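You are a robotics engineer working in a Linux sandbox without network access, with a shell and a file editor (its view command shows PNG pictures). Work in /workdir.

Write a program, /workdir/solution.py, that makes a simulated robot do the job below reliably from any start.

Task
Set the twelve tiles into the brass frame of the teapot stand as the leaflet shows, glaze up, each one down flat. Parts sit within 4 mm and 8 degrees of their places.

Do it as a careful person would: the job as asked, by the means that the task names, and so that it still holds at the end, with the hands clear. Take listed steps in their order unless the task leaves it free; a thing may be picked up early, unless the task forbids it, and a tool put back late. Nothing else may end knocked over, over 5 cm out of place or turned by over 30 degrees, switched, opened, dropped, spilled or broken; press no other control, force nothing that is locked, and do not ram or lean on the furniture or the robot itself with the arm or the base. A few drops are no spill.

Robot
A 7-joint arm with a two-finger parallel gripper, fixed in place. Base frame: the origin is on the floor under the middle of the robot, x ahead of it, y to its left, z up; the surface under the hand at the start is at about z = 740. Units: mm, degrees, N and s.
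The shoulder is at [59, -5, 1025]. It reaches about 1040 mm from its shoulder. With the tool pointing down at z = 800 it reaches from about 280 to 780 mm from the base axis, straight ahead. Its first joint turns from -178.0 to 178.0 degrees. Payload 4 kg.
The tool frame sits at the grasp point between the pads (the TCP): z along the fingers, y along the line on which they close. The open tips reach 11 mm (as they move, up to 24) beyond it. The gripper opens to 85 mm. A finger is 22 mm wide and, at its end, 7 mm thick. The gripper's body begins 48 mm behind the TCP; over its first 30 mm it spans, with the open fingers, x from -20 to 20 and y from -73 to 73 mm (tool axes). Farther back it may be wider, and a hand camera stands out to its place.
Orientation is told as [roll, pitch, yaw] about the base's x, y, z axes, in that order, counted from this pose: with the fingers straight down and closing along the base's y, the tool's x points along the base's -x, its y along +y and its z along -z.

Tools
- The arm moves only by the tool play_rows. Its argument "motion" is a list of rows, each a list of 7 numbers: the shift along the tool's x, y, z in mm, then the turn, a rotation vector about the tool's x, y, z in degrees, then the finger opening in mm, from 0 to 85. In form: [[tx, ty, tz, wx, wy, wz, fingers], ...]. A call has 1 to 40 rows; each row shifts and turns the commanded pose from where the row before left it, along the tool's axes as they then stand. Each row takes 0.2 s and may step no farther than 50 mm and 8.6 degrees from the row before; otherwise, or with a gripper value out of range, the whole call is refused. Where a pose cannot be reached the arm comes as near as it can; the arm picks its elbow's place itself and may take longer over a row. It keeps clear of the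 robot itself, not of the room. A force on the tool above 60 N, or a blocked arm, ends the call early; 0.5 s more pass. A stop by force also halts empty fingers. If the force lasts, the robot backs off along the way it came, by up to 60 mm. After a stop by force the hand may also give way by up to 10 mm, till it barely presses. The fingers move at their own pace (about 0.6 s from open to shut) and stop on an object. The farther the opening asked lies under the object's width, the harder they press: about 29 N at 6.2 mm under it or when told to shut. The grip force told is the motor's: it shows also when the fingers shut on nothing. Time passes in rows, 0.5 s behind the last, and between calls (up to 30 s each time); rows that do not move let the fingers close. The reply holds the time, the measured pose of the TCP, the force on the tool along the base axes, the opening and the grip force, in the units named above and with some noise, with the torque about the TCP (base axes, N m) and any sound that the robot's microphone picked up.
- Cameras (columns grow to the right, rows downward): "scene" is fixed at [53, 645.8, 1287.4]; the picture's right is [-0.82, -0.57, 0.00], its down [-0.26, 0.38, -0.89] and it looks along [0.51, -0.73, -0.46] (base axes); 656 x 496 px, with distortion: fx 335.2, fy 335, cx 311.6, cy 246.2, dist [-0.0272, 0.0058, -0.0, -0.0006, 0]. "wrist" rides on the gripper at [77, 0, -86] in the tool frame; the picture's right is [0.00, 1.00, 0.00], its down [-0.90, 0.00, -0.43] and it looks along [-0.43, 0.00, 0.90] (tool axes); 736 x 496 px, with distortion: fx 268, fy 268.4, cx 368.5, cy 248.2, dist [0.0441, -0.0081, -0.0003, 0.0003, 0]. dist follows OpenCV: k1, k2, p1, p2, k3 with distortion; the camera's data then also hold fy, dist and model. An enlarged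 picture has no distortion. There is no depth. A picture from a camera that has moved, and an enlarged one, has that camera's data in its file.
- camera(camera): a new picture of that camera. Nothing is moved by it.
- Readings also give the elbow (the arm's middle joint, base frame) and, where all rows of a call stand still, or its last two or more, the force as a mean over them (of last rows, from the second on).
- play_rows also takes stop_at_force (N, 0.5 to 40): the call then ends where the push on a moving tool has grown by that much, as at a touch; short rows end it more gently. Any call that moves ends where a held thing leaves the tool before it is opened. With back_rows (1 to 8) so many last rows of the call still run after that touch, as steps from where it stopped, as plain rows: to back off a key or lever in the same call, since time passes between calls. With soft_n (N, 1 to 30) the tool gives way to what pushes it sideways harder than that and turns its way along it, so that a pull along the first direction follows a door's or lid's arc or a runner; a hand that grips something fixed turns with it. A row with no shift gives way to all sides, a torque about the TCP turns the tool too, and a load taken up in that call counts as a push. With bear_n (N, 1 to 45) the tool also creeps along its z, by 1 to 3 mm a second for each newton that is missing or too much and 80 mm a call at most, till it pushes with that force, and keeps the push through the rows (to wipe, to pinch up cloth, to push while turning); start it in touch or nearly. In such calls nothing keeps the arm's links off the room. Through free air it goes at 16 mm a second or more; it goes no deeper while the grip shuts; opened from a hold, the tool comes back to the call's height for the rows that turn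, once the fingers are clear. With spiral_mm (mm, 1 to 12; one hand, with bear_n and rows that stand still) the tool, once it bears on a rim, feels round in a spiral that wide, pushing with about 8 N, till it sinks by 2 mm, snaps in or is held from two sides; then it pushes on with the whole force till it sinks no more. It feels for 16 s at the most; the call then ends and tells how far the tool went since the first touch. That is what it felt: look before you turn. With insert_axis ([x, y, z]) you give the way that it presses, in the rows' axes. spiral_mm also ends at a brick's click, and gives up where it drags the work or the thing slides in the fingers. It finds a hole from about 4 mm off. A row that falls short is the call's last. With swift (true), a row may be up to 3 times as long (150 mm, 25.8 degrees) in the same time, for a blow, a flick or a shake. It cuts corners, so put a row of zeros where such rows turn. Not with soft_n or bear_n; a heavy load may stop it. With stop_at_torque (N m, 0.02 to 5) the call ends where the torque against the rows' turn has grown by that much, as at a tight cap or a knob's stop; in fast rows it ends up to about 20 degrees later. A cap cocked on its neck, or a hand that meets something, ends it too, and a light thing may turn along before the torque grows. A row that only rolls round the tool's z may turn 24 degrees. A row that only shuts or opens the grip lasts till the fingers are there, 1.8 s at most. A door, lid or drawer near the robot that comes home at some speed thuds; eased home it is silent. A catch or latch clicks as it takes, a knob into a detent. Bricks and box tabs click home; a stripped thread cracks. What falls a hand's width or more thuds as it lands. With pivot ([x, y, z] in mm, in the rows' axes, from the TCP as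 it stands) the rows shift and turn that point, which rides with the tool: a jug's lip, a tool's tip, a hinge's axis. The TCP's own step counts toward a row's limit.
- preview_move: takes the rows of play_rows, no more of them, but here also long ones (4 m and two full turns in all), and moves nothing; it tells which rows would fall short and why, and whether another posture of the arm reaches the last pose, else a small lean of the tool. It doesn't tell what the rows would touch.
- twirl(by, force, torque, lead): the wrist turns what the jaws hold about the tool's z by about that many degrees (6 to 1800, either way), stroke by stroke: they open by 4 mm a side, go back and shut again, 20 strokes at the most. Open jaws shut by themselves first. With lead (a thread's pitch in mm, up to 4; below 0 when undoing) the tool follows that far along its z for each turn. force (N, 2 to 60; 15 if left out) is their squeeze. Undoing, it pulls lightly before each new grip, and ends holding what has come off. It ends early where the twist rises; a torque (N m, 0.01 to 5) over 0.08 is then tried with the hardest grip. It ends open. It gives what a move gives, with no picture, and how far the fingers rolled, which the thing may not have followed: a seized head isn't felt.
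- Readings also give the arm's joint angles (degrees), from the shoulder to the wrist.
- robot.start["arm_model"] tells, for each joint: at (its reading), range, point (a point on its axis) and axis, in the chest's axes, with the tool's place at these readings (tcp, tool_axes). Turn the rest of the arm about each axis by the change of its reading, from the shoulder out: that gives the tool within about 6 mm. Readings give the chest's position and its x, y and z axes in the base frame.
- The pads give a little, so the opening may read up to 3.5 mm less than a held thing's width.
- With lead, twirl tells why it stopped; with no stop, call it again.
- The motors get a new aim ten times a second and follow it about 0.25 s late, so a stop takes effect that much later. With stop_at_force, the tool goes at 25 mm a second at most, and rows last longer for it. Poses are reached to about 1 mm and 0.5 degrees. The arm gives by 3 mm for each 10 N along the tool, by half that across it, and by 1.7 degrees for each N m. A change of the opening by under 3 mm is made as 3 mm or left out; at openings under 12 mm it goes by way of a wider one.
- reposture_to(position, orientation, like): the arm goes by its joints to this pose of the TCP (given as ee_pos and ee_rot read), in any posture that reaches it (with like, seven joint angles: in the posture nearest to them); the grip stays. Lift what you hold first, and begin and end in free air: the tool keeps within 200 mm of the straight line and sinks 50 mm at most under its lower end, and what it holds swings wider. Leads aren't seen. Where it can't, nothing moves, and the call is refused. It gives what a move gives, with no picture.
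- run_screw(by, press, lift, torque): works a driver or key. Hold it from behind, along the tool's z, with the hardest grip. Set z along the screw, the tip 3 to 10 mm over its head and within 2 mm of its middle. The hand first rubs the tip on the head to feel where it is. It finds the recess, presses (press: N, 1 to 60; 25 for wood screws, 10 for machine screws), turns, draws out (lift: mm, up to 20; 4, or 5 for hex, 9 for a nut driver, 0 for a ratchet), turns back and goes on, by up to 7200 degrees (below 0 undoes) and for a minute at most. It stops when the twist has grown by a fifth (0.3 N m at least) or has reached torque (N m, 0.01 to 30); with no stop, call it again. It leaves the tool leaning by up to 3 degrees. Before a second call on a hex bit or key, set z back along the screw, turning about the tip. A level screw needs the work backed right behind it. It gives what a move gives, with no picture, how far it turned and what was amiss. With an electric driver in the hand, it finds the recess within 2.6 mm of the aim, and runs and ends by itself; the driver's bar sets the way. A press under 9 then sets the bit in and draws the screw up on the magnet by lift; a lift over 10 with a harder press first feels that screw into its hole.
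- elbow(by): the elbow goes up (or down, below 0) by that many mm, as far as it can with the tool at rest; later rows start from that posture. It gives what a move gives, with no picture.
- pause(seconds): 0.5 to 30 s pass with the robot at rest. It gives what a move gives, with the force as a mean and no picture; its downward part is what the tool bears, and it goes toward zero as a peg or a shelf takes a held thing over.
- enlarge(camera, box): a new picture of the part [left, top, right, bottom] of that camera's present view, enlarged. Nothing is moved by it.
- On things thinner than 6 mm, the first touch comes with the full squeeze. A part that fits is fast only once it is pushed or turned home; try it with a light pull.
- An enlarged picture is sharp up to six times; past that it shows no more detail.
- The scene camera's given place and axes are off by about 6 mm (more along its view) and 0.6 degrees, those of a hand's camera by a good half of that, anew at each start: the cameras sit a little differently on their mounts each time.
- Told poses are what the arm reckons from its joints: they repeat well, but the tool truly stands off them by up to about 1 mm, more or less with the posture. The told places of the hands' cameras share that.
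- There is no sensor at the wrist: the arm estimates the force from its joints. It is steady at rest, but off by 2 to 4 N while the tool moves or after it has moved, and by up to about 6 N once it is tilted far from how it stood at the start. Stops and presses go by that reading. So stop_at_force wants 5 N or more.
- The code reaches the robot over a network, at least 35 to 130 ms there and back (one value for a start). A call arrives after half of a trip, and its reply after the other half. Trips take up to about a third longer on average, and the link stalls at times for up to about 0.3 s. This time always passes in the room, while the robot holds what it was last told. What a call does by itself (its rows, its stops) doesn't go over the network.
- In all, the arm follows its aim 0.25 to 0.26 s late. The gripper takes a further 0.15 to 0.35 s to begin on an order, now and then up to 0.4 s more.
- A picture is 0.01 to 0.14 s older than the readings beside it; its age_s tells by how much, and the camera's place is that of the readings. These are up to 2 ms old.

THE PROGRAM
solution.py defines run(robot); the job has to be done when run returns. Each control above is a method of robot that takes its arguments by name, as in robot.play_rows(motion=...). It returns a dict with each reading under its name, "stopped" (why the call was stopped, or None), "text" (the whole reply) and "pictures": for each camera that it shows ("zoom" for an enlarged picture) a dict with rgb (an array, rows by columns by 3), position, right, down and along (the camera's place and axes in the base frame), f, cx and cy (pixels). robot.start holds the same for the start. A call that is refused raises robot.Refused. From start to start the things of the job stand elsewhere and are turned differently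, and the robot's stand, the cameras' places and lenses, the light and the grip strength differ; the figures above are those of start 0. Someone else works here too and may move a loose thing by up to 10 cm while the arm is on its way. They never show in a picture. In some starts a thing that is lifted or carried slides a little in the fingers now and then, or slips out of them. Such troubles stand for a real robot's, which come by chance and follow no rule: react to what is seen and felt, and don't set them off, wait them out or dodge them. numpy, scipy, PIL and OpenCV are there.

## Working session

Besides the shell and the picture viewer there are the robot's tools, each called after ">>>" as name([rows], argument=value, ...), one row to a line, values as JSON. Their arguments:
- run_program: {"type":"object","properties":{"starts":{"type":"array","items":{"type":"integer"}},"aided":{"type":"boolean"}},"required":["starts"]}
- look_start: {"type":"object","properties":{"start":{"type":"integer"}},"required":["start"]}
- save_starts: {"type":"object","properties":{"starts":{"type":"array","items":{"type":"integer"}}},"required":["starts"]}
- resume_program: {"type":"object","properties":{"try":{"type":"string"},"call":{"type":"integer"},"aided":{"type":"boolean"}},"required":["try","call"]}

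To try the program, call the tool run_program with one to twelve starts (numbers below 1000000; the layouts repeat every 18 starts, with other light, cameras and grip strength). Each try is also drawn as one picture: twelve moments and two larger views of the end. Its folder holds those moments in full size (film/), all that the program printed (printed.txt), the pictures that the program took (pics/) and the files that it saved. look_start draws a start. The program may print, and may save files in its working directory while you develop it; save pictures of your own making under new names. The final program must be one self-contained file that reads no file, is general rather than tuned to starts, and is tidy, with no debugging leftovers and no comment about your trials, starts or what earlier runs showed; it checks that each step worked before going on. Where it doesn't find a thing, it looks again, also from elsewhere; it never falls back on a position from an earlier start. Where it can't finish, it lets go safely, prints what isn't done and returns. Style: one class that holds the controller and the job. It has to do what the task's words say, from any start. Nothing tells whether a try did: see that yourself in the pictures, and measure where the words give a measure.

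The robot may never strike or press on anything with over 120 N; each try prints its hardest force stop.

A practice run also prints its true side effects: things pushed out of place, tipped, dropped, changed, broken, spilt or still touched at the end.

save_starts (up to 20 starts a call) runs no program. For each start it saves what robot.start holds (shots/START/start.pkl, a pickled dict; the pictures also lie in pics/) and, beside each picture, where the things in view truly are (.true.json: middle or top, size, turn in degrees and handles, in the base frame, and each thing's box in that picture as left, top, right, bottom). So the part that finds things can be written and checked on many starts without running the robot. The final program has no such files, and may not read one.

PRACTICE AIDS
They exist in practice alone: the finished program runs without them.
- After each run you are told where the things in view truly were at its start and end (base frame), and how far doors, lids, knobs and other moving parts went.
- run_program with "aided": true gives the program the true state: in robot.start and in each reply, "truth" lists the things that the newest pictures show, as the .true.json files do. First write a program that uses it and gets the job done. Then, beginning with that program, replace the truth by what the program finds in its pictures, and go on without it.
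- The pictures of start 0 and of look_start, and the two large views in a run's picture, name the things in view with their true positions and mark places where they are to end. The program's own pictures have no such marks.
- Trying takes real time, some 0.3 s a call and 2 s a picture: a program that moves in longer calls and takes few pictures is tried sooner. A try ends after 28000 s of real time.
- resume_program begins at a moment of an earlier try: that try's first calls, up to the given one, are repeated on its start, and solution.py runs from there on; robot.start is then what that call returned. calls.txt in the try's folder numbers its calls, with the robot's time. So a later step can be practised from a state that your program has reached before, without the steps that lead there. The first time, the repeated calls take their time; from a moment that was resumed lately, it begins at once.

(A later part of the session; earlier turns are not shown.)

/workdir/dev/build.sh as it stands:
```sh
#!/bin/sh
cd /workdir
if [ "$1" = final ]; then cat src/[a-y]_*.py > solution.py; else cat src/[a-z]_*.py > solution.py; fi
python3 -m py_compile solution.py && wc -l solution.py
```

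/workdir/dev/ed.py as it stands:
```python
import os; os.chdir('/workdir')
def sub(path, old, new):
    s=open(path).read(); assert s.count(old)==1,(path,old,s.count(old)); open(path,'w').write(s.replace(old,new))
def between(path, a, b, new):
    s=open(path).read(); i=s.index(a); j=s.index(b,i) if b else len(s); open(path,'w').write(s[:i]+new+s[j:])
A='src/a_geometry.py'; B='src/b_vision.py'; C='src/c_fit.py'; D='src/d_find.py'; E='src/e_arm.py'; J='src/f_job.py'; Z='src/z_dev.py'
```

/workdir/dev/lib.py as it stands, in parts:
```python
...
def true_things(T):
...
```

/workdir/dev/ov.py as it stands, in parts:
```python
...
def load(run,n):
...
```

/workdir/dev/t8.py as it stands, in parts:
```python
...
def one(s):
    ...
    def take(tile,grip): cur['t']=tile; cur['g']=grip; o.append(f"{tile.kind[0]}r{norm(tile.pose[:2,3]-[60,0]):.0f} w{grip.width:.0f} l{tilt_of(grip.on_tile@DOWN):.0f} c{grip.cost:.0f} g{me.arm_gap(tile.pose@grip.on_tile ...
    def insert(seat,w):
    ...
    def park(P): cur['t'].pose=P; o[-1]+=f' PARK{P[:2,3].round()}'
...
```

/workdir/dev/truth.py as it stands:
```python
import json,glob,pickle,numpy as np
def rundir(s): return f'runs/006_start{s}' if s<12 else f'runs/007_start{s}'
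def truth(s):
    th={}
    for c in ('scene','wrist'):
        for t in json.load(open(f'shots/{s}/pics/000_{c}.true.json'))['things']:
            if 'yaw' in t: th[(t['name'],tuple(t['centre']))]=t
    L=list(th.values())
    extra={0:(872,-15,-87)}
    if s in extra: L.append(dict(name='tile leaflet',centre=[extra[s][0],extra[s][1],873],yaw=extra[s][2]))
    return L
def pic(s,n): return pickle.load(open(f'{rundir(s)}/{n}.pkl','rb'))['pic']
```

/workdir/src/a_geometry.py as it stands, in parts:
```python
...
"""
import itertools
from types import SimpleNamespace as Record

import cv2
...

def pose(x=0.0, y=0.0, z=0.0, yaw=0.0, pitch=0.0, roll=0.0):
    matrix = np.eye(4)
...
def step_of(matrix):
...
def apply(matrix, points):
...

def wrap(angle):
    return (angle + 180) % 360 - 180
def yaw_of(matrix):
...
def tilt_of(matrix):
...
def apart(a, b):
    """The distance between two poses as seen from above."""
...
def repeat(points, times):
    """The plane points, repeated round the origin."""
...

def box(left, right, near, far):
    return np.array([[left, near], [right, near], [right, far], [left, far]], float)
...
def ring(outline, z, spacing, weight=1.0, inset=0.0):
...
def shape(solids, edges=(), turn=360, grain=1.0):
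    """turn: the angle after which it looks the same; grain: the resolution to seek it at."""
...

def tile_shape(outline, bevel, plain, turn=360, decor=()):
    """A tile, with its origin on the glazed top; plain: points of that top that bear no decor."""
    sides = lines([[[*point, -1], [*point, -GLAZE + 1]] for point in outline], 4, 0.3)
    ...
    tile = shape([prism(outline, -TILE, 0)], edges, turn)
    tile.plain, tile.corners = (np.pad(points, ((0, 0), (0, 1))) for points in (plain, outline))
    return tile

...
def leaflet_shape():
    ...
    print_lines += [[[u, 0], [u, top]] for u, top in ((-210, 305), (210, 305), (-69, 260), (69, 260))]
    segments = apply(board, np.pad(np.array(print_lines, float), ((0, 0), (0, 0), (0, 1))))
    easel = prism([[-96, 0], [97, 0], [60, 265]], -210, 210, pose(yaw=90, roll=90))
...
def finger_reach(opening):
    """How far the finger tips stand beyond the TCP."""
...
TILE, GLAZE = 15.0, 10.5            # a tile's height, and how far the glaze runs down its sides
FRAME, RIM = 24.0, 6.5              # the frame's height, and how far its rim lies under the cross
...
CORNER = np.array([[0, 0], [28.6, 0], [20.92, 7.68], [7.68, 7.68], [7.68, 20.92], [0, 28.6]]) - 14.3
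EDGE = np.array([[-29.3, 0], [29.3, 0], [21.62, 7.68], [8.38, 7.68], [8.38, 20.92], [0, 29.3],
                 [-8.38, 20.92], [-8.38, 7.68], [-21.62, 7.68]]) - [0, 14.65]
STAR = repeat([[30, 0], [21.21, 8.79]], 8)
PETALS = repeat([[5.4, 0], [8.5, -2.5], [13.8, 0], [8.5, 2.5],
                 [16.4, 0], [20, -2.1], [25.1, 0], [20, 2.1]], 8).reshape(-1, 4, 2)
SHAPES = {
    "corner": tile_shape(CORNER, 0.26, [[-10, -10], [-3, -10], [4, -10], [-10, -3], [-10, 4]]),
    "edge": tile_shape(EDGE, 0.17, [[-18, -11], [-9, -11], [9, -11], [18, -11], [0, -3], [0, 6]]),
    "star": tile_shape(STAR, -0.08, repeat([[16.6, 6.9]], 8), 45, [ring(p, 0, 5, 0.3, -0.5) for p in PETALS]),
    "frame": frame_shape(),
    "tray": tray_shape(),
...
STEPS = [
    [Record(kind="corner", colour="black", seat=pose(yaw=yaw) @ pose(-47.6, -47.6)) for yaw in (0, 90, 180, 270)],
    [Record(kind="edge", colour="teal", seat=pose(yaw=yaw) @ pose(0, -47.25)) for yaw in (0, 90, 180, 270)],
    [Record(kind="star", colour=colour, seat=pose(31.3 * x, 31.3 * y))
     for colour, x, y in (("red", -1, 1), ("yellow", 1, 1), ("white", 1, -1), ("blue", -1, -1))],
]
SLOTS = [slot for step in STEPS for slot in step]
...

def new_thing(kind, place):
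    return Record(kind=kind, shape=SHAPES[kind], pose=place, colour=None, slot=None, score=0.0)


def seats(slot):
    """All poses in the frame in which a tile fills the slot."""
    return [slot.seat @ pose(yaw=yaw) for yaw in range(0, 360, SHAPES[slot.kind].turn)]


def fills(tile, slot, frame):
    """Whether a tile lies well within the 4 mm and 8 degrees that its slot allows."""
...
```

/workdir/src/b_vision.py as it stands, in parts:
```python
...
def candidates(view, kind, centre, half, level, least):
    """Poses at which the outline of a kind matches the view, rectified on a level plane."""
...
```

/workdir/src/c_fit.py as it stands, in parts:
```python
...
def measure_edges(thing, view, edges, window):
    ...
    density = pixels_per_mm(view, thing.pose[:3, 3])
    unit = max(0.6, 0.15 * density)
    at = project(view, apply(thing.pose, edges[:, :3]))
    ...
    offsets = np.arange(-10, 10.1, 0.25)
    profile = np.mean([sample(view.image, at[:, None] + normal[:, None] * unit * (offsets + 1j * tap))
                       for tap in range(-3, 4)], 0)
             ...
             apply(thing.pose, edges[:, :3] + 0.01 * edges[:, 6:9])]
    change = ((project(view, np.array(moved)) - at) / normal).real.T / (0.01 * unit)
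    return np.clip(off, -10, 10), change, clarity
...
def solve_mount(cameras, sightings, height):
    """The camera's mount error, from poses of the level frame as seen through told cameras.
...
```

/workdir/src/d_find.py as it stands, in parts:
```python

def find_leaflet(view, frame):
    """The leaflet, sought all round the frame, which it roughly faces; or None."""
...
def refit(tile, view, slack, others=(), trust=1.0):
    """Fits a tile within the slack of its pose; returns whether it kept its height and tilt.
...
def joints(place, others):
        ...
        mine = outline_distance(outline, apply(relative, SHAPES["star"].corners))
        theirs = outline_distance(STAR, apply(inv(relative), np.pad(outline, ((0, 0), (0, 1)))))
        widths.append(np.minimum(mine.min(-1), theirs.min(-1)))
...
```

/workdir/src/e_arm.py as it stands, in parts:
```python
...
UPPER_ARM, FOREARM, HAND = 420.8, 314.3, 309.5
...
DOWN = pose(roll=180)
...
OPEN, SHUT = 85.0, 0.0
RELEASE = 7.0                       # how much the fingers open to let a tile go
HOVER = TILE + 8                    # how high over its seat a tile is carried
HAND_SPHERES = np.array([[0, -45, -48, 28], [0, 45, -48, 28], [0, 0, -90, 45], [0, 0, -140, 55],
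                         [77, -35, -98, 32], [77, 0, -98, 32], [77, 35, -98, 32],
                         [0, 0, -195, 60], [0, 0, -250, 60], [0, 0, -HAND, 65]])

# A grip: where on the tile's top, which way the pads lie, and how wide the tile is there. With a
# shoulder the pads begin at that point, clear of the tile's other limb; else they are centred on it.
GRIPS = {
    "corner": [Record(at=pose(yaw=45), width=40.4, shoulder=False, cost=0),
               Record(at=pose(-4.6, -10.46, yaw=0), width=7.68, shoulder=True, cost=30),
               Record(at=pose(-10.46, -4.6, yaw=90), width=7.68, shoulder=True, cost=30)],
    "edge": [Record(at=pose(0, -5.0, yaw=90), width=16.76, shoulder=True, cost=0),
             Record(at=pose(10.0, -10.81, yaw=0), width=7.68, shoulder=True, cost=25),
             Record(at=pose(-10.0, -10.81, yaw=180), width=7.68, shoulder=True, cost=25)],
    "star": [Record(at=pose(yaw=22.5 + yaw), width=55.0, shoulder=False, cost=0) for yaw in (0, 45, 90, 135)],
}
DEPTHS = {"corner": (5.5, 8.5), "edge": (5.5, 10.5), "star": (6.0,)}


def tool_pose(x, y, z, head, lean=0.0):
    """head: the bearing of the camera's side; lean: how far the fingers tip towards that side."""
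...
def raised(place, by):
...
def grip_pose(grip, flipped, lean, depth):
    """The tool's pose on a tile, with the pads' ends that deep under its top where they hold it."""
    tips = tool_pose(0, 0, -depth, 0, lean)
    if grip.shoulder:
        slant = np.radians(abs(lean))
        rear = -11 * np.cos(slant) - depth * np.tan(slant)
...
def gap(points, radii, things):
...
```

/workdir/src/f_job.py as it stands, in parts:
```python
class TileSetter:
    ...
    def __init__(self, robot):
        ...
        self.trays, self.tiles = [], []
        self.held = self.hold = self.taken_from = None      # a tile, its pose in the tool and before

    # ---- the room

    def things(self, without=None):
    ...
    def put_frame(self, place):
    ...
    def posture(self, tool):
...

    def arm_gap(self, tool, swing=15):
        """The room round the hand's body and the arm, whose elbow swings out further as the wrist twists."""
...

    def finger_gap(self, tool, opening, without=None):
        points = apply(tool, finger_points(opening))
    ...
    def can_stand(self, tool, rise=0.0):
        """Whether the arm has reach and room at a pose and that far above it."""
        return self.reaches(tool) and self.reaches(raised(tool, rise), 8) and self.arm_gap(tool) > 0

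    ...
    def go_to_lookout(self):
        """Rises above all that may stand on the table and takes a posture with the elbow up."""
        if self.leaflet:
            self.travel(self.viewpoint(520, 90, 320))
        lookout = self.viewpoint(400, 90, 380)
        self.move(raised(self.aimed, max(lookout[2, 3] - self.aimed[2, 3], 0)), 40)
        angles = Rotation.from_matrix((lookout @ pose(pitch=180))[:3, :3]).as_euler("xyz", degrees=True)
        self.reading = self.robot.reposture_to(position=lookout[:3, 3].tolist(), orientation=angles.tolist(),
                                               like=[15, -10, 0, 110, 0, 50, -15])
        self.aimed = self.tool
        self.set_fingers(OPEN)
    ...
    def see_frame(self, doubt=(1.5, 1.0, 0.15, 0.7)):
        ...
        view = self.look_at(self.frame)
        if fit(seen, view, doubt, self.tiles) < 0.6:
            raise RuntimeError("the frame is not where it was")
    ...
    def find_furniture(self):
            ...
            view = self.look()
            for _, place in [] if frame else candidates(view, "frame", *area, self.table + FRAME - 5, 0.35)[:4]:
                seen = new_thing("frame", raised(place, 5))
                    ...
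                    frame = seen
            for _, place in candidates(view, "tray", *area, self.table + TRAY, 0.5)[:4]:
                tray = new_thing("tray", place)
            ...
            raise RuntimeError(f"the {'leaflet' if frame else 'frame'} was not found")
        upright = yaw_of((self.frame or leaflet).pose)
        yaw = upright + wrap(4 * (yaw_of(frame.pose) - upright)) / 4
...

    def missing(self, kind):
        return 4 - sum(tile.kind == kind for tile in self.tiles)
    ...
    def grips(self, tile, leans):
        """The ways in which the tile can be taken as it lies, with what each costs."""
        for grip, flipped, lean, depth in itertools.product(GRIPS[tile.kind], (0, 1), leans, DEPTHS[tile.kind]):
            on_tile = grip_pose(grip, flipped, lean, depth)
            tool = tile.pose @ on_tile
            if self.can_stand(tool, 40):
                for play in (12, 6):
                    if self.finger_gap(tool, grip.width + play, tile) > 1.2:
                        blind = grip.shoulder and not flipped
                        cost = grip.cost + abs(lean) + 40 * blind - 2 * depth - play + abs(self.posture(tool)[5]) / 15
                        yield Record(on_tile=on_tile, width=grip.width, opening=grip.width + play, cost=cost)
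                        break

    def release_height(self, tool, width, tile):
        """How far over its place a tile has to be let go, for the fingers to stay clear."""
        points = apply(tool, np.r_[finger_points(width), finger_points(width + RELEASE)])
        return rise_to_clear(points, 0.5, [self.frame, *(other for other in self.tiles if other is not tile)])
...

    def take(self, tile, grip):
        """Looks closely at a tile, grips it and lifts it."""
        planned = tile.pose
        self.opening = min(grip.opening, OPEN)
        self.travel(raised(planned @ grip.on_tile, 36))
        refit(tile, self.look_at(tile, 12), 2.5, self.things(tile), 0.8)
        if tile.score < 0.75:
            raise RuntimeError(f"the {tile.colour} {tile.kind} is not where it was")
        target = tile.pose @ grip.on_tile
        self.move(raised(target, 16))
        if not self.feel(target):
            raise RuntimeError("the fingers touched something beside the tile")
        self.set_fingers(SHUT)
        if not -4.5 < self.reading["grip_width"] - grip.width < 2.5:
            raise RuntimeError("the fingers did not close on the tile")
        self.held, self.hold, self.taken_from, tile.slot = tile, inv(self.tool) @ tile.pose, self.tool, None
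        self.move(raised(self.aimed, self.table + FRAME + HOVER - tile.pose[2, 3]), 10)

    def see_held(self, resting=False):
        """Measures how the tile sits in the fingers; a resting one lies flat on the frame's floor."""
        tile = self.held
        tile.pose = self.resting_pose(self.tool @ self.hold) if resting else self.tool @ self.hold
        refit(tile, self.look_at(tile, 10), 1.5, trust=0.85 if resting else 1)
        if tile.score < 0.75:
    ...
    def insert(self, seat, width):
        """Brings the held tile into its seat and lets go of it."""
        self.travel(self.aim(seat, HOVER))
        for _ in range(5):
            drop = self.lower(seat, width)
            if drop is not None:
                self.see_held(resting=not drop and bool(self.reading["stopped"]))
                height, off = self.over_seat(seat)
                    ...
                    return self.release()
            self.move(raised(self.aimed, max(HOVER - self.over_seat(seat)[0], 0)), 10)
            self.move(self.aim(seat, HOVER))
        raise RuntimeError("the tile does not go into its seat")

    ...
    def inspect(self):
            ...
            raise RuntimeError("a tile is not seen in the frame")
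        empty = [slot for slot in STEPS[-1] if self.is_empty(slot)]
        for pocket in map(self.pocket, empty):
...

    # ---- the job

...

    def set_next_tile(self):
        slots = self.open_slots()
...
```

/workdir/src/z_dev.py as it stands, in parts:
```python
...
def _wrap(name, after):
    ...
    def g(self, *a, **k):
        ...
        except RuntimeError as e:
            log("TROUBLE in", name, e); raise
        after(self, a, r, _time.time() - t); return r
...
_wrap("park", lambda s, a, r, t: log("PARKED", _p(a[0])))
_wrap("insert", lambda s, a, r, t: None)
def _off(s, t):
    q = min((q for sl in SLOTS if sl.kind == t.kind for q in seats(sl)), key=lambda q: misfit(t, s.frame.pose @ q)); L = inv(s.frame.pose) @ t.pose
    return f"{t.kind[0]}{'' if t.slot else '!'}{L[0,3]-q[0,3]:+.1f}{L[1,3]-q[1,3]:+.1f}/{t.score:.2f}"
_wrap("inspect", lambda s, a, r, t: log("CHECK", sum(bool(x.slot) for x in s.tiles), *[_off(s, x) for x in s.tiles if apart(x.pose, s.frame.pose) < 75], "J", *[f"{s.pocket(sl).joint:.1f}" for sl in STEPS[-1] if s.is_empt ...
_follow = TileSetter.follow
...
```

```bash
cd /workdir && cat > /tmp/e1.py <<'E'
from ed import *
sub(D, "def find_leaflet(view, frame):", '''def find_frame(view, centre, half, level, others):
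    """The frame that fits best within a rectangle, with its top about on that level; or None."""
    frames = [new_thing("frame", raised(place, 5))
              for _, place in candidates(view, "frame", centre, half, level - 5, 0.35)[:4]]
    best = max(frames, key=lambda frame: fit(frame, view, (3, 4, 0.6, 2), others), default=None)
    return best if best and best.score > 0.72 else None


def find_leaflet(view, frame):''')
sub(A, '''def new_thing(kind, place):
    return Record(kind=kind, shape=SHAPES[kind], pose=place, colour=None, slot=None, score=0.0)
''', '''def new_thing(kind, place):
    return Record(kind=kind, shape=SHAPES[kind], pose=place, colour=None, slot=None, score=0.0, nudges=0)


def turned_like(place, model):
    """The frame's pose, turned by quarters to face as the model does."""
    return place @ pose(yaw=90 * round(wrap(yaw_of(model) - yaw_of(place)) / 90))
''')
between(E, "GRIPS = {", "DEPTHS", '''GRIPS = {
    "corner": [Record(at=pose(yaw=45), width=40.4, shoulder=False, lean=25, cost=0),
               Record(at=pose(-4.6, -10.46, yaw=0), width=7.68, shoulder=True, lean=55, cost=30),
               Record(at=pose(-10.46, -4.6, yaw=90), width=7.68, shoulder=True, lean=55, cost=30)],
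    "edge": [Record(at=pose(0, -5.0, yaw=90), width=16.76, shoulder=True, lean=55, cost=0),
             Record(at=pose(10.0, -10.81, yaw=0), width=7.68, shoulder=True, lean=55, cost=25),
             Record(at=pose(-10.0, -10.81, yaw=180), width=7.68, shoulder=True, lean=55, cost=25)],
    "star": [Record(at=pose(yaw=22.5 + yaw), width=55.0, shoulder=False, lean=45, cost=0)
             for yaw in (0, 45, 90, 135)],
}
''')
sub(E, '''# A grip: where on the tile's top, which way the pads lie, and how wide the tile is there. With a
# shoulder the pads begin at that point, clear of the tile's other limb; else they are centred on it.''',
'''# A grip: where on the tile's top, which way the pads lie, how wide the tile is there and how far the
# tool may lean. With a shoulder the pads begin at that point, clear of the tile's other limb; else
# they are centred on it.''')
sub(J, '''      # a tile, its pose in the tool and before
''', '''      # a tile, its pose in the tool and before
        self.failed_grips = []
        self.calibrated = False
''')
between(J, "    def arm_gap(self", "    def finger_gap", '''    def elbow_and_wrist(self, tool, swing=0.0):
        """Both as seen from the shoulder, with the elbow as low as it gets by that swing from the top."""
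        wrist = tool[:3, 3] - HAND * tool[:3, 2] - self.shoulder
        ahead = (UPPER_ARM ** 2 - FOREARM ** 2 + wrist @ wrist) / (2 * norm(wrist))
        above = np.sqrt(max(UPPER_ARM ** 2 - ahead ** 2, 0)) * np.cos(np.radians(swing))
        return ahead * unit(wrist) + above * unit(np.cross(np.cross(wrist, UP), wrist)), wrist

    def wrist_is_bent(self, tool):
        """Whether the hand keeps off the line of the forearm, where the wrist would flip over."""
        elbow, wrist = self.elbow_and_wrist(tool)
        side = unit(np.cross(wrist, UP))
        return tool[:3, 2] @ np.cross(unit(wrist - elbow), side) + 0.4 * abs(tool[:3, 2] @ side) > 0.06

    def arm_gap(self, tool, swing=15):
        """The room round the hand's body and the arm, whose elbow swings out further as the wrist twists."""
        elbow, wrist = self.elbow_and_wrist(tool, swing + 0.25 * abs(self.posture(tool)[5]))
        links = self.shoulder + np.r_[np.linspace(0.4 * elbow, elbow, 9), np.linspace(elbow, wrist, 9)]
        points = np.r_[apply(tool, HAND_SPHERES[:, :3]), links]
        radii = np.r_[HAND_SPHERES[:, 3], np.full(len(links), 58)]
        return min(gap(points, radii, [self.leaflet] if self.leaflet else []),
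                   (points[:, 2] - radii).min() - self.table - FRAME)

''')
sub(J, '''        return self.reaches(tool) and self.reaches(raised(tool, rise), 8) and self.arm_gap(tool) > 0''',
'''        return (self.reaches(tool) and self.reaches(raised(tool, rise), 8)
                and self.wrist_is_bent(tool) and self.arm_gap(tool) > 0)''')
sub(A, "def wrap(angle):", '''def unit(vector):
    return vector / norm(vector)


def wrap(angle):''')
sub(A, "def pose(x=0.0", '''UP = np.array([0.0, 0.0, 1.0])


def pose(x=0.0''')
s=open(C).read(); s=s.replace("    unit = max(0.6, 0.15 * density)","    accuracy = max(0.6, 0.15 * density)").replace("* unit *","* accuracy *").replace("(0.01 * unit)","(0.01 * accuracy)"); open(C,'w').write(s)
between(J, "        if self.leaflet:\n            self.travel(self.viewpoint(520", "        angles = Rot", '''        lookout = self.viewpoint(400, 90, 380)
        if self.leaflet:
            with suppress(RuntimeError):
                self.travel(self.tool_at([420, 70, lookout[2, 3], *self.posture(self.aimed)[3:]]))
        self.move(raised(self.aimed, max(lookout[2, 3] - self.aimed[2, 3], 0)), 40)
''')
sub(A, "import itertools\n", "import itertools\nfrom contextlib import suppress\n")
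sub(J, "self.tiles) < 0.6:", "self.tiles) < 0.66:")
between(J, "            for _, place in [] if frame else", "            for _, place in candidates(view, \"tray\"", '''            frame = frame or find_frame(view, *area, self.table + FRAME, [])
''')
between(J, "        upright = yaw_of((self.frame", "    def missing(", '''        place = turned_like(frame.pose, (self.frame or leaflet).pose)
        self.frame, self.leaflet, self.trays = self.frame or frame, leaflet, trays
        self.put_frame(pose(*place[:2, 3], self.table + FRAME, yaw_of(place)))

    def touch(self, point):
        """Presses the shut fingers lightly on a point; returns the height at which they met something."""
        above = tool_pose(*point + (finger_reach(SHUT) + 40) * UP, self.bearing(point))
        self.travel(above)
        self.set_fingers(SHUT)
        self.move(raised(above, -25))
        if self.feel(raised(above, -55)):
            raise RuntimeError("nothing was felt under the fingers")
        height = self.tool[2, 3] - finger_reach(SHUT)
        self.move(raised(self.aimed, 10))
        self.opening = OPEN
        self.move(above)
        return height

    def calibrate(self):
        """Feels how high the frame is, and learns from views of it how the camera truly sits."""
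        cameras, sightings = [], []

        def sight(twist, lean, aside):
            centre = self.frame.pose[:3, 3]
            self.go_and_face(centre + [0, aside, 0], 215, twist, lean)
            view = self.look_at(self.frame, 20)
            seen = find_frame(view, centre[:2], (125, 125), centre[2], [])
            if not seen or apart(seen.pose, self.frame.pose) > 25:
                raise RuntimeError("the frame is not where it was")
            fit(seen, view, (3, 4, 0.7, 1.5))
            cameras.append(view.camera)
            sightings.append(turned_like(seen.pose, self.frame.pose))

        sight(0, 20, -60)
        sight(0, 20, 60)
        height = self.touch(sightings[-1][:3, 3])
        for twist in (110, -110, 0):
            sight(twist, 0, 0)
        mount_error, place, disagreement = solve_mount(cameras, sightings, height)
        if disagreement > 2.0 or norm(mount_error[:3, 3]) > 15:
            raise RuntimeError("the views of the frame disagree")
        self.mount_error, self.table, self.calibrated = mount_error, height - FRAME, True
        self.put_frame(place)

''')
between(J, "        for grip, flipped, lean, depth in", "    def release_height", '''        for grip, flipped, lean, depth in itertools.product(GRIPS[tile.kind], (0, 1), leans, DEPTHS[tile.kind]):
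            on_tile = grip_pose(grip, flipped, lean, depth)
            tool = tile.pose @ on_tile
            if lean > grip.lean or not self.can_stand(tool, 40):
                continue
            play = next((play for play in (12, 6) if self.finger_gap(tool, grip.width + play, tile) > 1.2), 0)
            if play:
                blind = grip.shoulder and not flipped
                failures = sum(norm(step_of(inv(failed) @ tool)) < 20 for failed in self.failed_grips)
                cost = grip.cost + abs(lean) - 2 * depth - play + abs(self.posture(tool)[5]) / 15
                yield Record(on_tile=on_tile, width=grip.width, opening=grip.width + play,
                             cost=cost + 40 * blind + 25 * failures)

''')
between(J, "    def take(self", "    def see_held", '''    def take(self, tile, grip):
        """Looks closely at a tile and grips it."""
        self.opening = grip.opening
        self.travel(raised(tile.pose @ grip.on_tile, 36))
        refit(tile, self.look_at(tile, 12), 2.5, self.things(tile), 0.8)
        if tile.score < 0.75:
            self.failed_grips.append(raised(self.aimed, -36))
            raise RuntimeError(f"the {tile.colour} {tile.kind} is not where it was")
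        target = tile.pose @ grip.on_tile
        self.move(raised(target, 16))
        arrived = self.feel(target)
        if arrived:
            self.set_fingers(SHUT)
        if not arrived or not -4.5 < self.reading["grip_width"] - grip.width < 2.5:
            self.failed_grips.append(target)
            raise RuntimeError(f"the fingers did not close on the {tile.colour} {tile.kind}")
        self.held, self.hold, self.taken_from, tile.slot = tile, inv(self.tool) @ tile.pose, self.tool, None

    def lift(self):
        """Raises the held tile above all that lies on the table."""
        self.move(raised(self.aimed, max(self.table + FRAME + HOVER - (self.tool @ self.hold)[2, 3], 0)), 10)

''')
sub(J, '''        self.travel(self.aim(seat, HOVER))
        for _ in range(5):
            drop =''', '''        for _ in range(5):
            self.lift()
            self.travel(self.aim(seat, HOVER))
            drop =''')
sub(J, '''            self.move(raised(self.aimed, max(HOVER - self.over_seat(seat)[0], 0)), 10)
            self.move(self.aim(seat, HOVER))
''', '')
sub(J, '''        tile = self.held
        self.travel(pose(*place''', '''        tile = self.held
        self.lift()
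        self.travel(pose(*place''')
between(J, "        empty = [slot for slot in STEPS[-1]", "    # ---- the job", "\n")
between(J, "    def set_next_tile(self)", None, '''    def loose_tiles(self, slots):
        """The tiles for these slots: those that lie on the frame first, and then the nearest."""
        loose = [tile for tile in self.tiles if not tile.slot and any(slot.colour == tile.colour for slot in slots)]
        return sorted(loose, key=lambda tile: (apart(tile.pose, self.frame.pose) > 90, norm(tile.pose[:2, 3])))

    def make_room(self, slots):
        """Shifts a border tile that crowds a star's slot onto its seat; returns whether there was one."""
        for pocket in (self.pocket(slot) for slot in slots if slot.kind == "star"):
            tile = pocket.crowder
            if pocket.joint < (1.0 if len(slots) == 4 else 0.6) and tile.nudges < 3:
                tile.nudges += 1
                plan = self.plan_setting(tile, [tile.slot])
                if plan:
                    self.take(tile, plan.grip)
                    self.see_frame()
                    self.see_held(resting=True)
                    self.settle(self.aim(plan.seat, 0))
                    self.release()
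                    self.inspect()
                    return True
        return False

    def set_tile(self, slots):
        """Sets a tile straight into one of the slots; returns whether there was one for that."""
        for tile in self.loose_tiles(slots):
            plan = self.plan_setting(tile, slots)
            if plan and plan.cost < 45:
                seat = plan.seat
                if tile.kind == "star":
                    seat = self.pocket(plan.slot).seat @ inv(plan.slot.seat) @ seat
                self.take(tile, plan.grip)
                self.insert(seat, plan.grip.width)
                self.inspect()
                return True
        return False

    def shift_tile(self, tiles):
        """Moves one of the tiles to a better place in a tray; returns whether there was one for that."""
        for tile in tiles:
            for grip in sorted(self.grips(tile, range(-15, 56, 5)), key=lambda grip: grip.cost)[:6]:
                place = self.plan_parking(tile, grip, [slot for slot in SLOTS if self.is_empty(slot)])
                if place is not None:
                    self.take(tile, grip)
                    self.park(place)
                    return True
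        return False

    def press_tile(self, slots):
        """Presses on a tile that is in its slot but not seen to be flat; returns whether there was one."""
        for tile, slot in itertools.product(self.loose_tiles(slots), slots):
            if fills(tile, slot, self.frame):
                height = self.touch(apply(tile.pose, tile.shape.middle)[0])
                tile.slot = slot if height < self.table + FRAME + 0.7 else None
                self.inspect()
                return True
        return False

    def work(self):
        """Does the next thing that brings the present step on."""
        slots = self.open_slots()
        due = self.loose_tiles(slots)
        neighbours = [tile for tile in self.tiles if not tile.slot and tile.kind != slots[0].kind
                      and any(apart(tile.pose, other.pose) < 75 for other in due)]
        if abs(self.reading["joint angles"][4]) > 90 or self.reading["joint angles"][5] < -5:
            self.go_to_lookout()
        if not (self.make_room(slots) or self.set_tile(slots) or self.shift_tile(due)
                or self.press_tile(slots) or self.shift_tile(neighbours)):
            raise RuntimeError(f"no {slots[0].kind} tile can be taken")

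    def let_go(self):
        """Puts a held tile down, if it can where it lay before, and lifts the hand clear."""
        if self.held:
            with suppress(RuntimeError):
                self.lift()
                self.travel(raised(self.taken_from, 30))
        if self.held:
            self.feel(raised(self.aimed, self.table + TILE - 1 - (self.tool @ self.hold)[2, 3]))
            self.release()
        if self.opening == SHUT:
            self.set_fingers(self.reading["grip_width"] + RELEASE)
        self.move(raised(self.aimed, max(self.table + 110 - self.aimed[2, 3], 0)))
        self.opening = OPEN

    def survey(self):
        """Finds everything afresh, with the hand empty."""
        self.let_go()
        self.find_furniture()
        if not self.calibrated:
            self.calibrate()
            self.find_furniture()
        self.find_tiles()
        if any(apart(tile.pose, self.frame.pose) < 75 for tile in self.tiles):
            self.inspect()

    def run(self):
        surveyed, troubles = False, 0
        for _ in range(50):
            try:
                if not surveyed:
                    self.survey()
                    surveyed = True
                if not self.open_slots():
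                    break
                self.work()
                troubles = 0
            except (RuntimeError, self.robot.Refused) as trouble:
                print(f"Looking again: {trouble}.")
                surveyed, troubles = False, troubles + 1
                if troubles > 3:
                    break
        with suppress(RuntimeError, self.robot.Refused):
            self.let_go()
        empty = [f"{slot.colour} {slot.kind}" for slot in SLOTS if self.is_empty(slot)]
        print(f"Not set: {', '.join(empty)}." if empty else "All twelve tiles are set.")


def run(robot):
    TileSetter(robot).run()
''')
sub(A, '''    tile.plain, tile.corners = (np.pad(points, ((0, 0), (0, 1))) for points in (plain, outline))
''', '''    tile.plain, tile.corners, tile.middle = map(on_top, (plain, outline, [middle]))
''')
sub(A, '''def tile_shape(outline, bevel, plain, turn=360, decor=()):
    """A tile, with its origin on the glazed top; plain: points of that top that bear no decor."""''',
'''def tile_shape(outline, bevel, middle, plain, turn=360, decor=()):
    """A tile, with its origin on the glazed top; middle and plain (without decor) are points of that top."""''')
sub(A, "tile_shape(CORNER, 0.26, [", "tile_shape(CORNER, 0.26, [-8, -8], [")
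sub(A, "tile_shape(EDGE, 0.17, [", "tile_shape(EDGE, 0.17, [0, -6], [")
sub(A, '''tile_shape(STAR, -0.08, repeat([[16.6, 6.9]], 8), 45, [ring(p, 0, 5, 0.3, -0.5) for p in PETALS]),''', '''tile_shape(STAR, -0.08, [0, 0], repeat([[16.6, 6.9]], 8), 45,
                       [ring(petal, 0, 5, 0.3, -0.5) for petal in PETALS]),''')
sub(A, "def box(left", '''def on_top(points):
    """Plane points as points in space, at a height of zero."""
    return np.pad(np.array(points, float), [(0, 0)] * (np.ndim(points) - 1) + [(0, 1)])


def box(left''')
sub(A, "np.pad(np.array(print_lines, float), ((0, 0), (0, 0), (0, 1)))", "on_top(print_lines)")
sub(D, "np.pad(outline, ((0, 0), (0, 1)))", "on_top(outline)")
sub(Z, '_wrap("insert", lambda s, a, r, t: None)', '''_wrap("insert", lambda s, a, r, t: None)
_wrap("work", lambda s, a, r, t: None)
_wrap("survey", lambda s, a, r, t: None)
_wrap("touch", lambda s, a, r, t: log("TOUCH", a[0], r))
_wrap("make_room", lambda s, a, r, t: r and log("NUDGED"))''')
sub(Z, '''            log("TROUBLE in", name, e); raise''', '''            if not hasattr(e, "said"): log("TROUBLE in", name, e); e.said = 1
            raise''')
E
PYTHONPATH=dev python3 /tmp/e1.py && dev/build.sh && cat dev/t8.py | head -50; ls dev
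```

```text
1327 solution.py
# offline planning on the true layouts
from lib import *
from multiprocessing import Pool
def one(s):
    st=pickle.load(open(f'shots/{s}/start.pkl','rb')); me=TileSetter(Record(start=st)); T=true_things(truth(s))
    me.frame=[t for t in T if t.kind=='frame'][0]; L=[t for t in T if t.kind=='leaflet']
    me.leaflet=L[0] if L else new_thing('leaflet',{8:pose(880,-1,740,-86),14:pose(382,74,740,88)}[s])
    me.tiles=[t for t in T if t.kind in GRIPS]
    v=make_view(pic(s,'wide0'),np.eye(4),85); me.trays=[new_thing('tray',P) for c,P in candidates(v,'tray',(620,90),(380,600),751,.3)[:2]]
    o=[f'{s} sh{me.shoulder.round()}']; t0=time.time()
    cur={}
    def take(tile,grip): cur['t']=tile; cur['g']=grip; o.append(f"{tile.kind[0]}r{norm(tile.pose[:2,3]-[60,0]):.0f} w{grip.width:.0f} l{tilt_of(grip.on_tile@DOWN):.0f} c{grip.cost:.0f} g{me.arm_gap(tile.pose@grip.on_tile):.0f}")
    def insert(seat,w):
        t=cur['t']; tool=me.frame.pose@seat@cur['g'].on_tile; o[-1]+=f' tw{me.posture(tool)[5]:.0f} d{me.release_height(tool,w,t)}'; t.pose=me.frame.pose@seat; t.slot=[sl for sl in SLOTS if any(np.allclose(q,seat) for q in seats(sl)) and sl.kind==t.kind][0]
    def park(P): cur['t'].pose=P; o[-1]+=f' PARK{P[:2,3].round()}'
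    me.take,me.insert,me.park,me.see_frame,me.check_seat=take,insert,park,lambda:0,lambda *a:0
    try:
        for i in range(20):
            if me.open_slots(): me.set_next_tile()
    except RuntimeError as e: o.append('FAIL '+str(e))
    return ' | '.join(o)+f' {time.time()-t0:.0f}s'
if __name__=='__main__':
    for r in Pool(2).imap(one,[int(a) for a in sys.argv[1:]] or range(18)): print(r,flush=True)
allfit.py
base.py
build.sh
crop.py
ed.py
elb.py
ex1.py
ex2.py
ex3.py
geo.py
lg.sh
lib.py
mont.py
ov.py
ov2.py
sc.py
sum.sh
t1.py
t2.py
t3.py
t4.py
t5.py
t6.py
t7.py
t8.py
t9.py
truth.py
wr.py
x1.py
x2.py
x_grip.py
x_steps.py
```

```bash
cd /workdir && cat > dev/t8.py <<'E'
# offline planning on the true layouts; arg: start[:seed] (a seed moves the frame by up to 100 mm)
from lib import *
from multiprocessing import Pool
def world(s):
    st=pickle.load(open(f'shots/{s}/start.pkl','rb')); me=TileSetter(Record(start=st)); T=true_things(truth(s))
    me.frame=[t for t in T if t.kind=='frame'][0]; L=[t for t in T if t.kind=='leaflet']
    me.leaflet=L[0] if L else new_thing('leaflet',{8:pose(880,-1,740,-86),14:pose(382,74,740,88)}[s])
    me.frame.pose=turned_like(me.frame.pose,me.leaflet.pose)
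    me.tiles=[t for t in T if t.kind in GRIPS]
    v=make_view(pic(s,'wide0'),np.eye(4),85); me.trays=[new_thing('tray',P) for c,P in candidates(v,'tray',(620,90),(380,600),751,.3)[:2]]
    return me
def one(a):
    s,seed=(list(map(int,a.split(':')))+[0])[:2]; me=world(s); o=[a]; t0=time.time(); rg=np.random.default_rng(seed*100+s)
    if seed:
        for _ in range(2000):
            ang=rg.uniform(0,360); P=pose(*(pose(yaw=ang)[:2,0]*rg.uniform(40,100)))@me.frame.pose@pose(yaw=rg.uniform(-20,20))
            pts=apply(P,ring(box(-76,76,-76,76),-18,10)[:,:3])
            if gap(pts,0,[me.leaflet,*me.trays])>0: o.append(f'moved{(P-me.frame.pose)[:2,3].round()}'); me.frame.pose=P; break
    cur={}
    def take(tile,grip):
        cur['t']=tile; cur['g']=grip; tile.slot=None; l=tilt_of(grip.on_tile@DOWN)
        o.append(f"{tile.kind[0]}"+(f"w{grip.width:.0f}l{l:.0f}c{grip.cost:.0f}" if grip.cost>5 else ""))
    def insert(seat,w):
        t=cur['t']; t.pose=me.frame.pose@seat; t.slot=[sl for sl in SLOTS if fills(t,sl,me.frame)][0]
    def park(P): cur['t'].pose=P; o[-1]+='P'
    me.take,me.insert,me.park=take,insert,park; me.travel=lambda t:0; me.go_to_lookout=lambda:0
    me.inspect=lambda: me.go_and_face(me.frame.pose[:3,3],165)
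    try:
        for tw,l,y in ((0,20,-60),(0,20,60),(110,0,0),(-110,0,0),(0,0,0)): me.go_and_face(me.frame.pose[:3,3]+[0,y,0],215,tw,l)
        for i in range(24):
            if me.open_slots(): me.work()
    except RuntimeError as e: o.append('FAIL '+str(e))
    return ' '.join(o)+f' {time.time()-t0:.0f}s'
if __name__=='__main__':
    for r in Pool(2).imap(one,sys.argv[1:] or map(str,range(18))): print(r,flush=True)
E
export OMP_NUM_THREADS=1 OPENBLAS_NUM_THREADS=1; python3 dev/t8.py; python3 dev/t8.py $(for s in $(seq 0 17); do echo $s:1; done)
```

```text
0 c c c c e e e e s s s s 5s
1 c c c c e e e e s s s s 4s
2 c c cw8l10c19 cw8l35c85P c e e e e s s s s 4s
3 c c cw8l10c19 cw8l35c38P c e e e e s s s s 4s
4 c c c cw8l20c32 e e e e s s s s 4s
5 c c cw8l10c19 FAIL no corner tile can be taken 0s
6 c cw8l5c14 c cw8l20c23P c e e e e s s s s 4s
7 c c cw8l10c19 cw8l45c48P c e e e e s s s s 4s
8 c c c c e e e e s s s s 5s
9 c c cw8l15c57P c cw8l30c73P c e e e e s s s s 6s
10 c c cw8l10c19 FAIL no corner tile can be taken 0s
11 c c cP c cw8l25c27P c e e e e s s s s 6s
12 c c c c e e e e s s s s 4s
13 c c cw8l10c19 cw8l35c45P c e e e e s s s s 5s
14 c c cw8l20c31 cw8l30c73P c e e e e s s s s 4s
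15 c cw8l0c10 cw8l5c14 cw8l15c23 e e e e s s s s 4s
16 c c cw8l5c14 c e e e e s s s s 4s
17 c c c c e e e e s s s s 4s
0:1 moved[95. 26.] c c c c e e e e s s s s 4s
1:1 moved[ 58. -21.] c c c c e e e e s s s s 4s
2:1 moved[-24.  78.] c c cw8l10c19 cw8l35c85P c e e e e s s s s 3s
3:1 moved[42. 36.] c c cw8l10c19 cw8l35c38P c e e e e s s s s 3s
4:1 moved[44. 44.] c c c cw8l20c32 e e e e s s s s 4s
5:1 moved[-5. 73.] c c cw8l10c19 FAIL no corner tile can be taken 0s
6:1 moved[42. -5.] c cw8l5c14 c cw8l20c23P c e e e e s s s s 4s
7:1 moved[-41. -55.] c c cw8l10c19 cw8l45c48P c e e e e s s s s 4s
8:1 moved[-32.  44.] c c c c e e e e s s s s 4s
9:1 moved[99. -0.] c c cw8l15c57P c cw8l30c73P c e e e e s s s s 5s
10:1 moved[ 64. -30.] c c cw8l10c19 FAIL no corner tile can be taken 0s
11:1 moved[ 54. -22.] c c cP c cw8l25c27P c e e e e s s s s 5s
12:1 moved[44.  5.] c c c c e e e e s s s s 4s
13:1 moved[-52. -43.] c c cw8l10c19 cw8l35c45P c e e e e s s s s 5s
14:1 moved[ -7. -48.] c c cw8l20c31 cw8l30c73P c e e e e s s s s 4s
15:1 moved[ 17. -36.] c cw8l0c10 cw8l5c14 cw8l15c23 e e e e s s s s 4s
16:1 moved[ 67. -21.] c c cw8l5c14 c e e e e s s s s 4s
17:1 moved[ 35. -35.] c c c c e e e e s s s s 4s
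```

```bash
cd /workdir && cat > dev/t10.py <<'E'
from t8 import *
for g in GRIPS['corner']: g.lean=70
for s in (5,10,7,2,9,14,3,13):
    me=world(s)
    t=max((t for t in me.tiles if t.kind=='corner'),key=lambda t:norm(t.pose[:2,3]-[60,0]))
    o=[]
    for gi,g in enumerate(GRIPS['corner']):
        for fl in (0,1):
            ok=[];why=''
            for lean in range(0,71,5):
                tool=t.pose@grip_pose(g,fl,lean,8.5)
                r=me.reaches(tool) and me.reaches(raised(tool,40),8)
                if r:
                    w='w' if not me.wrist_is_bent(tool) else 'a' if me.arm_gap(tool)<=0 else 'f' if me.finger_gap(tool,g.width+6,t)<1.2 else ''
                    ok.append(f'{lean}{w}'); tw=me.posture(tool)[5]
            if ok: o.append(f'g{gi}f{fl} tw{tw:.0f}: '+','.join(ok))
    print(s,t.pose[:2,3].round(),round(norm(t.pose[:2,3]-[60,0])),' | '.join(o))
E
python3 dev/t10.py; grep -h EXP runs/013_start{0,17}/log.txt | awk '{print $4,$5,$7,$9,($0~/FAIL/)?"FAIL":"ok"}' | sort | uniq -c | awk '{printf "%s:%s%s l%s d%s %s; ", $1,$2,$3,$4,$5,$6}'
```

```text
5 [770. 569.] 910 g0f0 tw-9: 40f,45f,50a,55w,60w,65w,70w
10 [810. 539.] 924 g0f1 tw3: 40f,45f,50a,55w,60w,65w,70w
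7 [795. 547.] 916 g0f1 tw41: 50a,55a,60a,65a,70w | g1f1 tw-26: 45,50,55,60w,65w,70w
2 [756. 480.] 845 g2f0 tw-50: 35f,40f,45f,50f,55f,60f,65a,70a
9 [779. 451.] 849 g0f0 tw32: 30,35f,40f,45f,50a,55w,60w,65w,70w | g1f0 tw-35: 30,35,40,45,50,55,60w,65w,70w
14 [803. 374.] 832 g0f0 tw24: 25f,30f,35f,40f,45f,50w,55w,60w,65w,70w | g1f0 tw-43: 30,35,40,45,50,55,60,65w,70w
3 [803. 453.] 870 g2f1 tw-41: 35,40,45,50,55,60,65w,70w
13 [744. 498.] 846 g0f1 tw17: 25f,30f,35f,40f,45f,50w,55w,60w,65w,70w | g1f1 tw-51: 35f,40f,45f,50f,55f,60f,65a,70a
2:g0f0 l0 d11 ok; 1:g0f0 l0 d5.5 ok; 1:g0f0 l0 d8.5 ok; 1:g0f0 l12 d11 ok; 3:g0f0 l12 d8.5 ok; 3:g0f0 l25 d5.5 ok; 6:g0f0 l25 d8.5 ok; 10:g0f0 l40 d5.5 ok; 1:g0f1 l0 d11 FAIL; 1:g0f1 l0 d11 ok; 1:g0f1 l0 d5.5 ok; 1:g0f1 l0 d8.5 FAIL; 2:g0f1 l12 d11 ok; 3:g0f1 l12 d5.5 ok; 1:g0f1 l12 d8.5 ok; 1:g0f1 l25 d8.5 ok; 2:g0f1 l40 d5.5 FAIL; 2:g0f1 l40 d5.5 ok; 1:g1f0 l0 d5.5 ok; 1:g1f0 l12 d11 FAIL; 2:g1f0 l12 d5.5 ok; 1:g1f0 l25 d11 ok; 1:g1f0 l25 d8.5 ok; 1:g1f0 l40 d11 ok; 1:g1f0 l40 d5.5 ok; 2:g1f0 l40 d8.5 ok; 1:g1f1 l0 d5.5 ok; 1:g1f1 l0 d8.5 ok; 1:g1f1 l25 d11 ok; 1:g1f1 l25 d5.5 ok; 2:g1f1 l40 d11 ok; 1:g1f1 l40 d5.5 ok; 1:g2f0 l12 d11 ok; 2:g2f0 l12 d8.5 ok; 1:g2f0 l25 d11 ok; 1:g2f0 l25 d8.5 ok; 3:g2f0 l40 d11 ok; 1:g2f1 l25 d5.5 ok; 
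```

```bash
cd /workdir && cat > /tmp/e2.py <<'E'
from ed import *
between(E, "# A grip: where on", "DEPTHS", '''# A grip: where on the tile's top, which way the pads lie, how wide the tile is there, and what the pads
# hold: a limb (from that point on, clear of the other limbs), a single tip each, or two tips each.
GRIPS = {
    "corner": [Record(at=pose(yaw=45), width=40.4, holds="tip", cost=0),
               Record(at=pose(-4.6, -10.46, yaw=0), width=7.68, holds="limb", cost=30),
               Record(at=pose(-10.46, -4.6, yaw=90), width=7.68, holds="limb", cost=30)],
    "edge": [Record(at=pose(0, -5.0, yaw=90), width=16.76, holds="limb", cost=0),
             Record(at=pose(10.0, -10.81, yaw=0), width=7.68, holds="limb", cost=25),
             Record(at=pose(-10.0, -10.81, yaw=180), width=7.68, holds="limb", cost=25)],
    "star": [Record(at=pose(yaw=22.5 + yaw), width=55.0, holds="tips", cost=0) for yaw in (0, 45, 90, 135)],
}
''')
sub(E, "    if grip.shoulder:\n", '''    if grip.holds == "tip":             # leaning pads reach deepest near their lower corner
        tips = tips @ pose(x=np.clip(lean / 4, -7, 7))
    elif grip.holds == "limb":
''')
sub(J, "blind = grip.shoulder and", 'blind = grip.holds == "limb" and')
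sub(J, "if lean > grip.lean or not self.can_stand", "if not self.can_stand")
E
PYTHONPATH=dev python3 /tmp/e2.py; sed -i '/^for g in GRIPS/d' dev/t10.py; python3 dev/t10.py; cat dev/x_grip.py
```

```text
5 [770. 569.] 910 g0f0 tw-9: 40,45,50,55w,60w,65w,70w
10 [810. 539.] 924 g0f1 tw3: 45,50,55w,60w,65w,70w
7 [795. 547.] 916 g0f1 tw41: 50a,55,60a,65a,70w | g1f1 tw-26: 45,50,55,60w,65w,70w
2 [756. 480.] 845 g2f0 tw-50: 35f,40f,45f,50f,55f,60f,65a,70a
9 [779. 451.] 849 g0f0 tw32: 30,35,40,45,50,55w,60w,65w,70w | g1f0 tw-35: 30,35,40,45,50,55,60w,65w,70w
14 [803. 374.] 832 g0f0 tw24: 25,30f,35f,40f,45f,50w,55w,60w,65w,70w | g1f0 tw-43: 30,35,40,45,50,55,60,65w,70w
3 [803. 453.] 870 g2f1 tw-41: 35,40,45,50,55,60,65w,70w
13 [744. 498.] 846 g0f1 tw17: 30f,35f,40f,45f,50w,55w,60w,65w,70w | g1f1 tw-51: 35f,40f,45f,50f,55f,60f,65a,70a

def _exp(self):
    self.find_furniture(); self.calibrate(); self.find_furniture(); self.find_tiles()
    rng = np.random.default_rng(int(self.table * 1000))
    for k in range(34):
        opts = []
        for tile in [t for t in self.tiles if t.kind == "corner"]:
            for gi, flipped, lean, depth in itertools.product(range(3), (0, 1), (0, 12, 25, 40), (5.5, 8.5, 11)):
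                g = GRIPS["corner"][gi]; opts.append((tile, gi, flipped, lean, depth, g))
        want = (rng.random() < 0.6, rng.choice([0, 12, 25, 40]), rng.choice([5.5, 8.5, 11]))
        rng.shuffle(opts); opts.sort(key=lambda o: -(4 * ((o[1] == 0) == want[0]) + 2 * (o[3] == want[1]) + (o[4] == want[2])))
        for tile, gi, flipped, lean, depth, g in opts:
            on = grip_pose(g, flipped, lean, depth); tool = tile.pose @ on
            if self.can_stand(tool, 40) and abs(self.posture(tool)[5]) < 130 and self.finger_gap(tool, g.width + 12, tile) > 1.2: break
        else: return
        err = np.array([rng.normal(0, .4), rng.normal(0, .6), rng.normal(0, .4), rng.choice([0, 0, 3]) * rng.choice([-1, 1]), 0, rng.normal(0, .7)])
        tag = f"EXP g{gi} f{flipped} lean {lean} depth {depth} err {err}"
        try:
            tip = pose(z=finger_reach(g.width))
            self.take(tile, Record(on_tile=on @ tip @ pose_of(err) @ inv(tip), width=g.width, opening=g.width + 12, cost=0))
            h0 = self.hold; T = self.aimed
            self.move(pose(x=-40) @ T, 28); self.move(T, 28)
            try: self.see_held()
            except RuntimeError: pass
            log(tag, "OK w", self.reading["grip_width"], "moved", step_of(inv(h0) @ self.hold), round(tile.score, 2))
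            self.move(raised(self.taken_from, 6)); self.feel(raised(self.taken_from, -2)); self.release(); tile.pose = self.resting_pose(tile.pose)
        except RuntimeError as e:
            log(tag, "FAIL", e); self.let_go(); self.find_furniture(); self.find_tiles()
TileSetter.run = _exp
```

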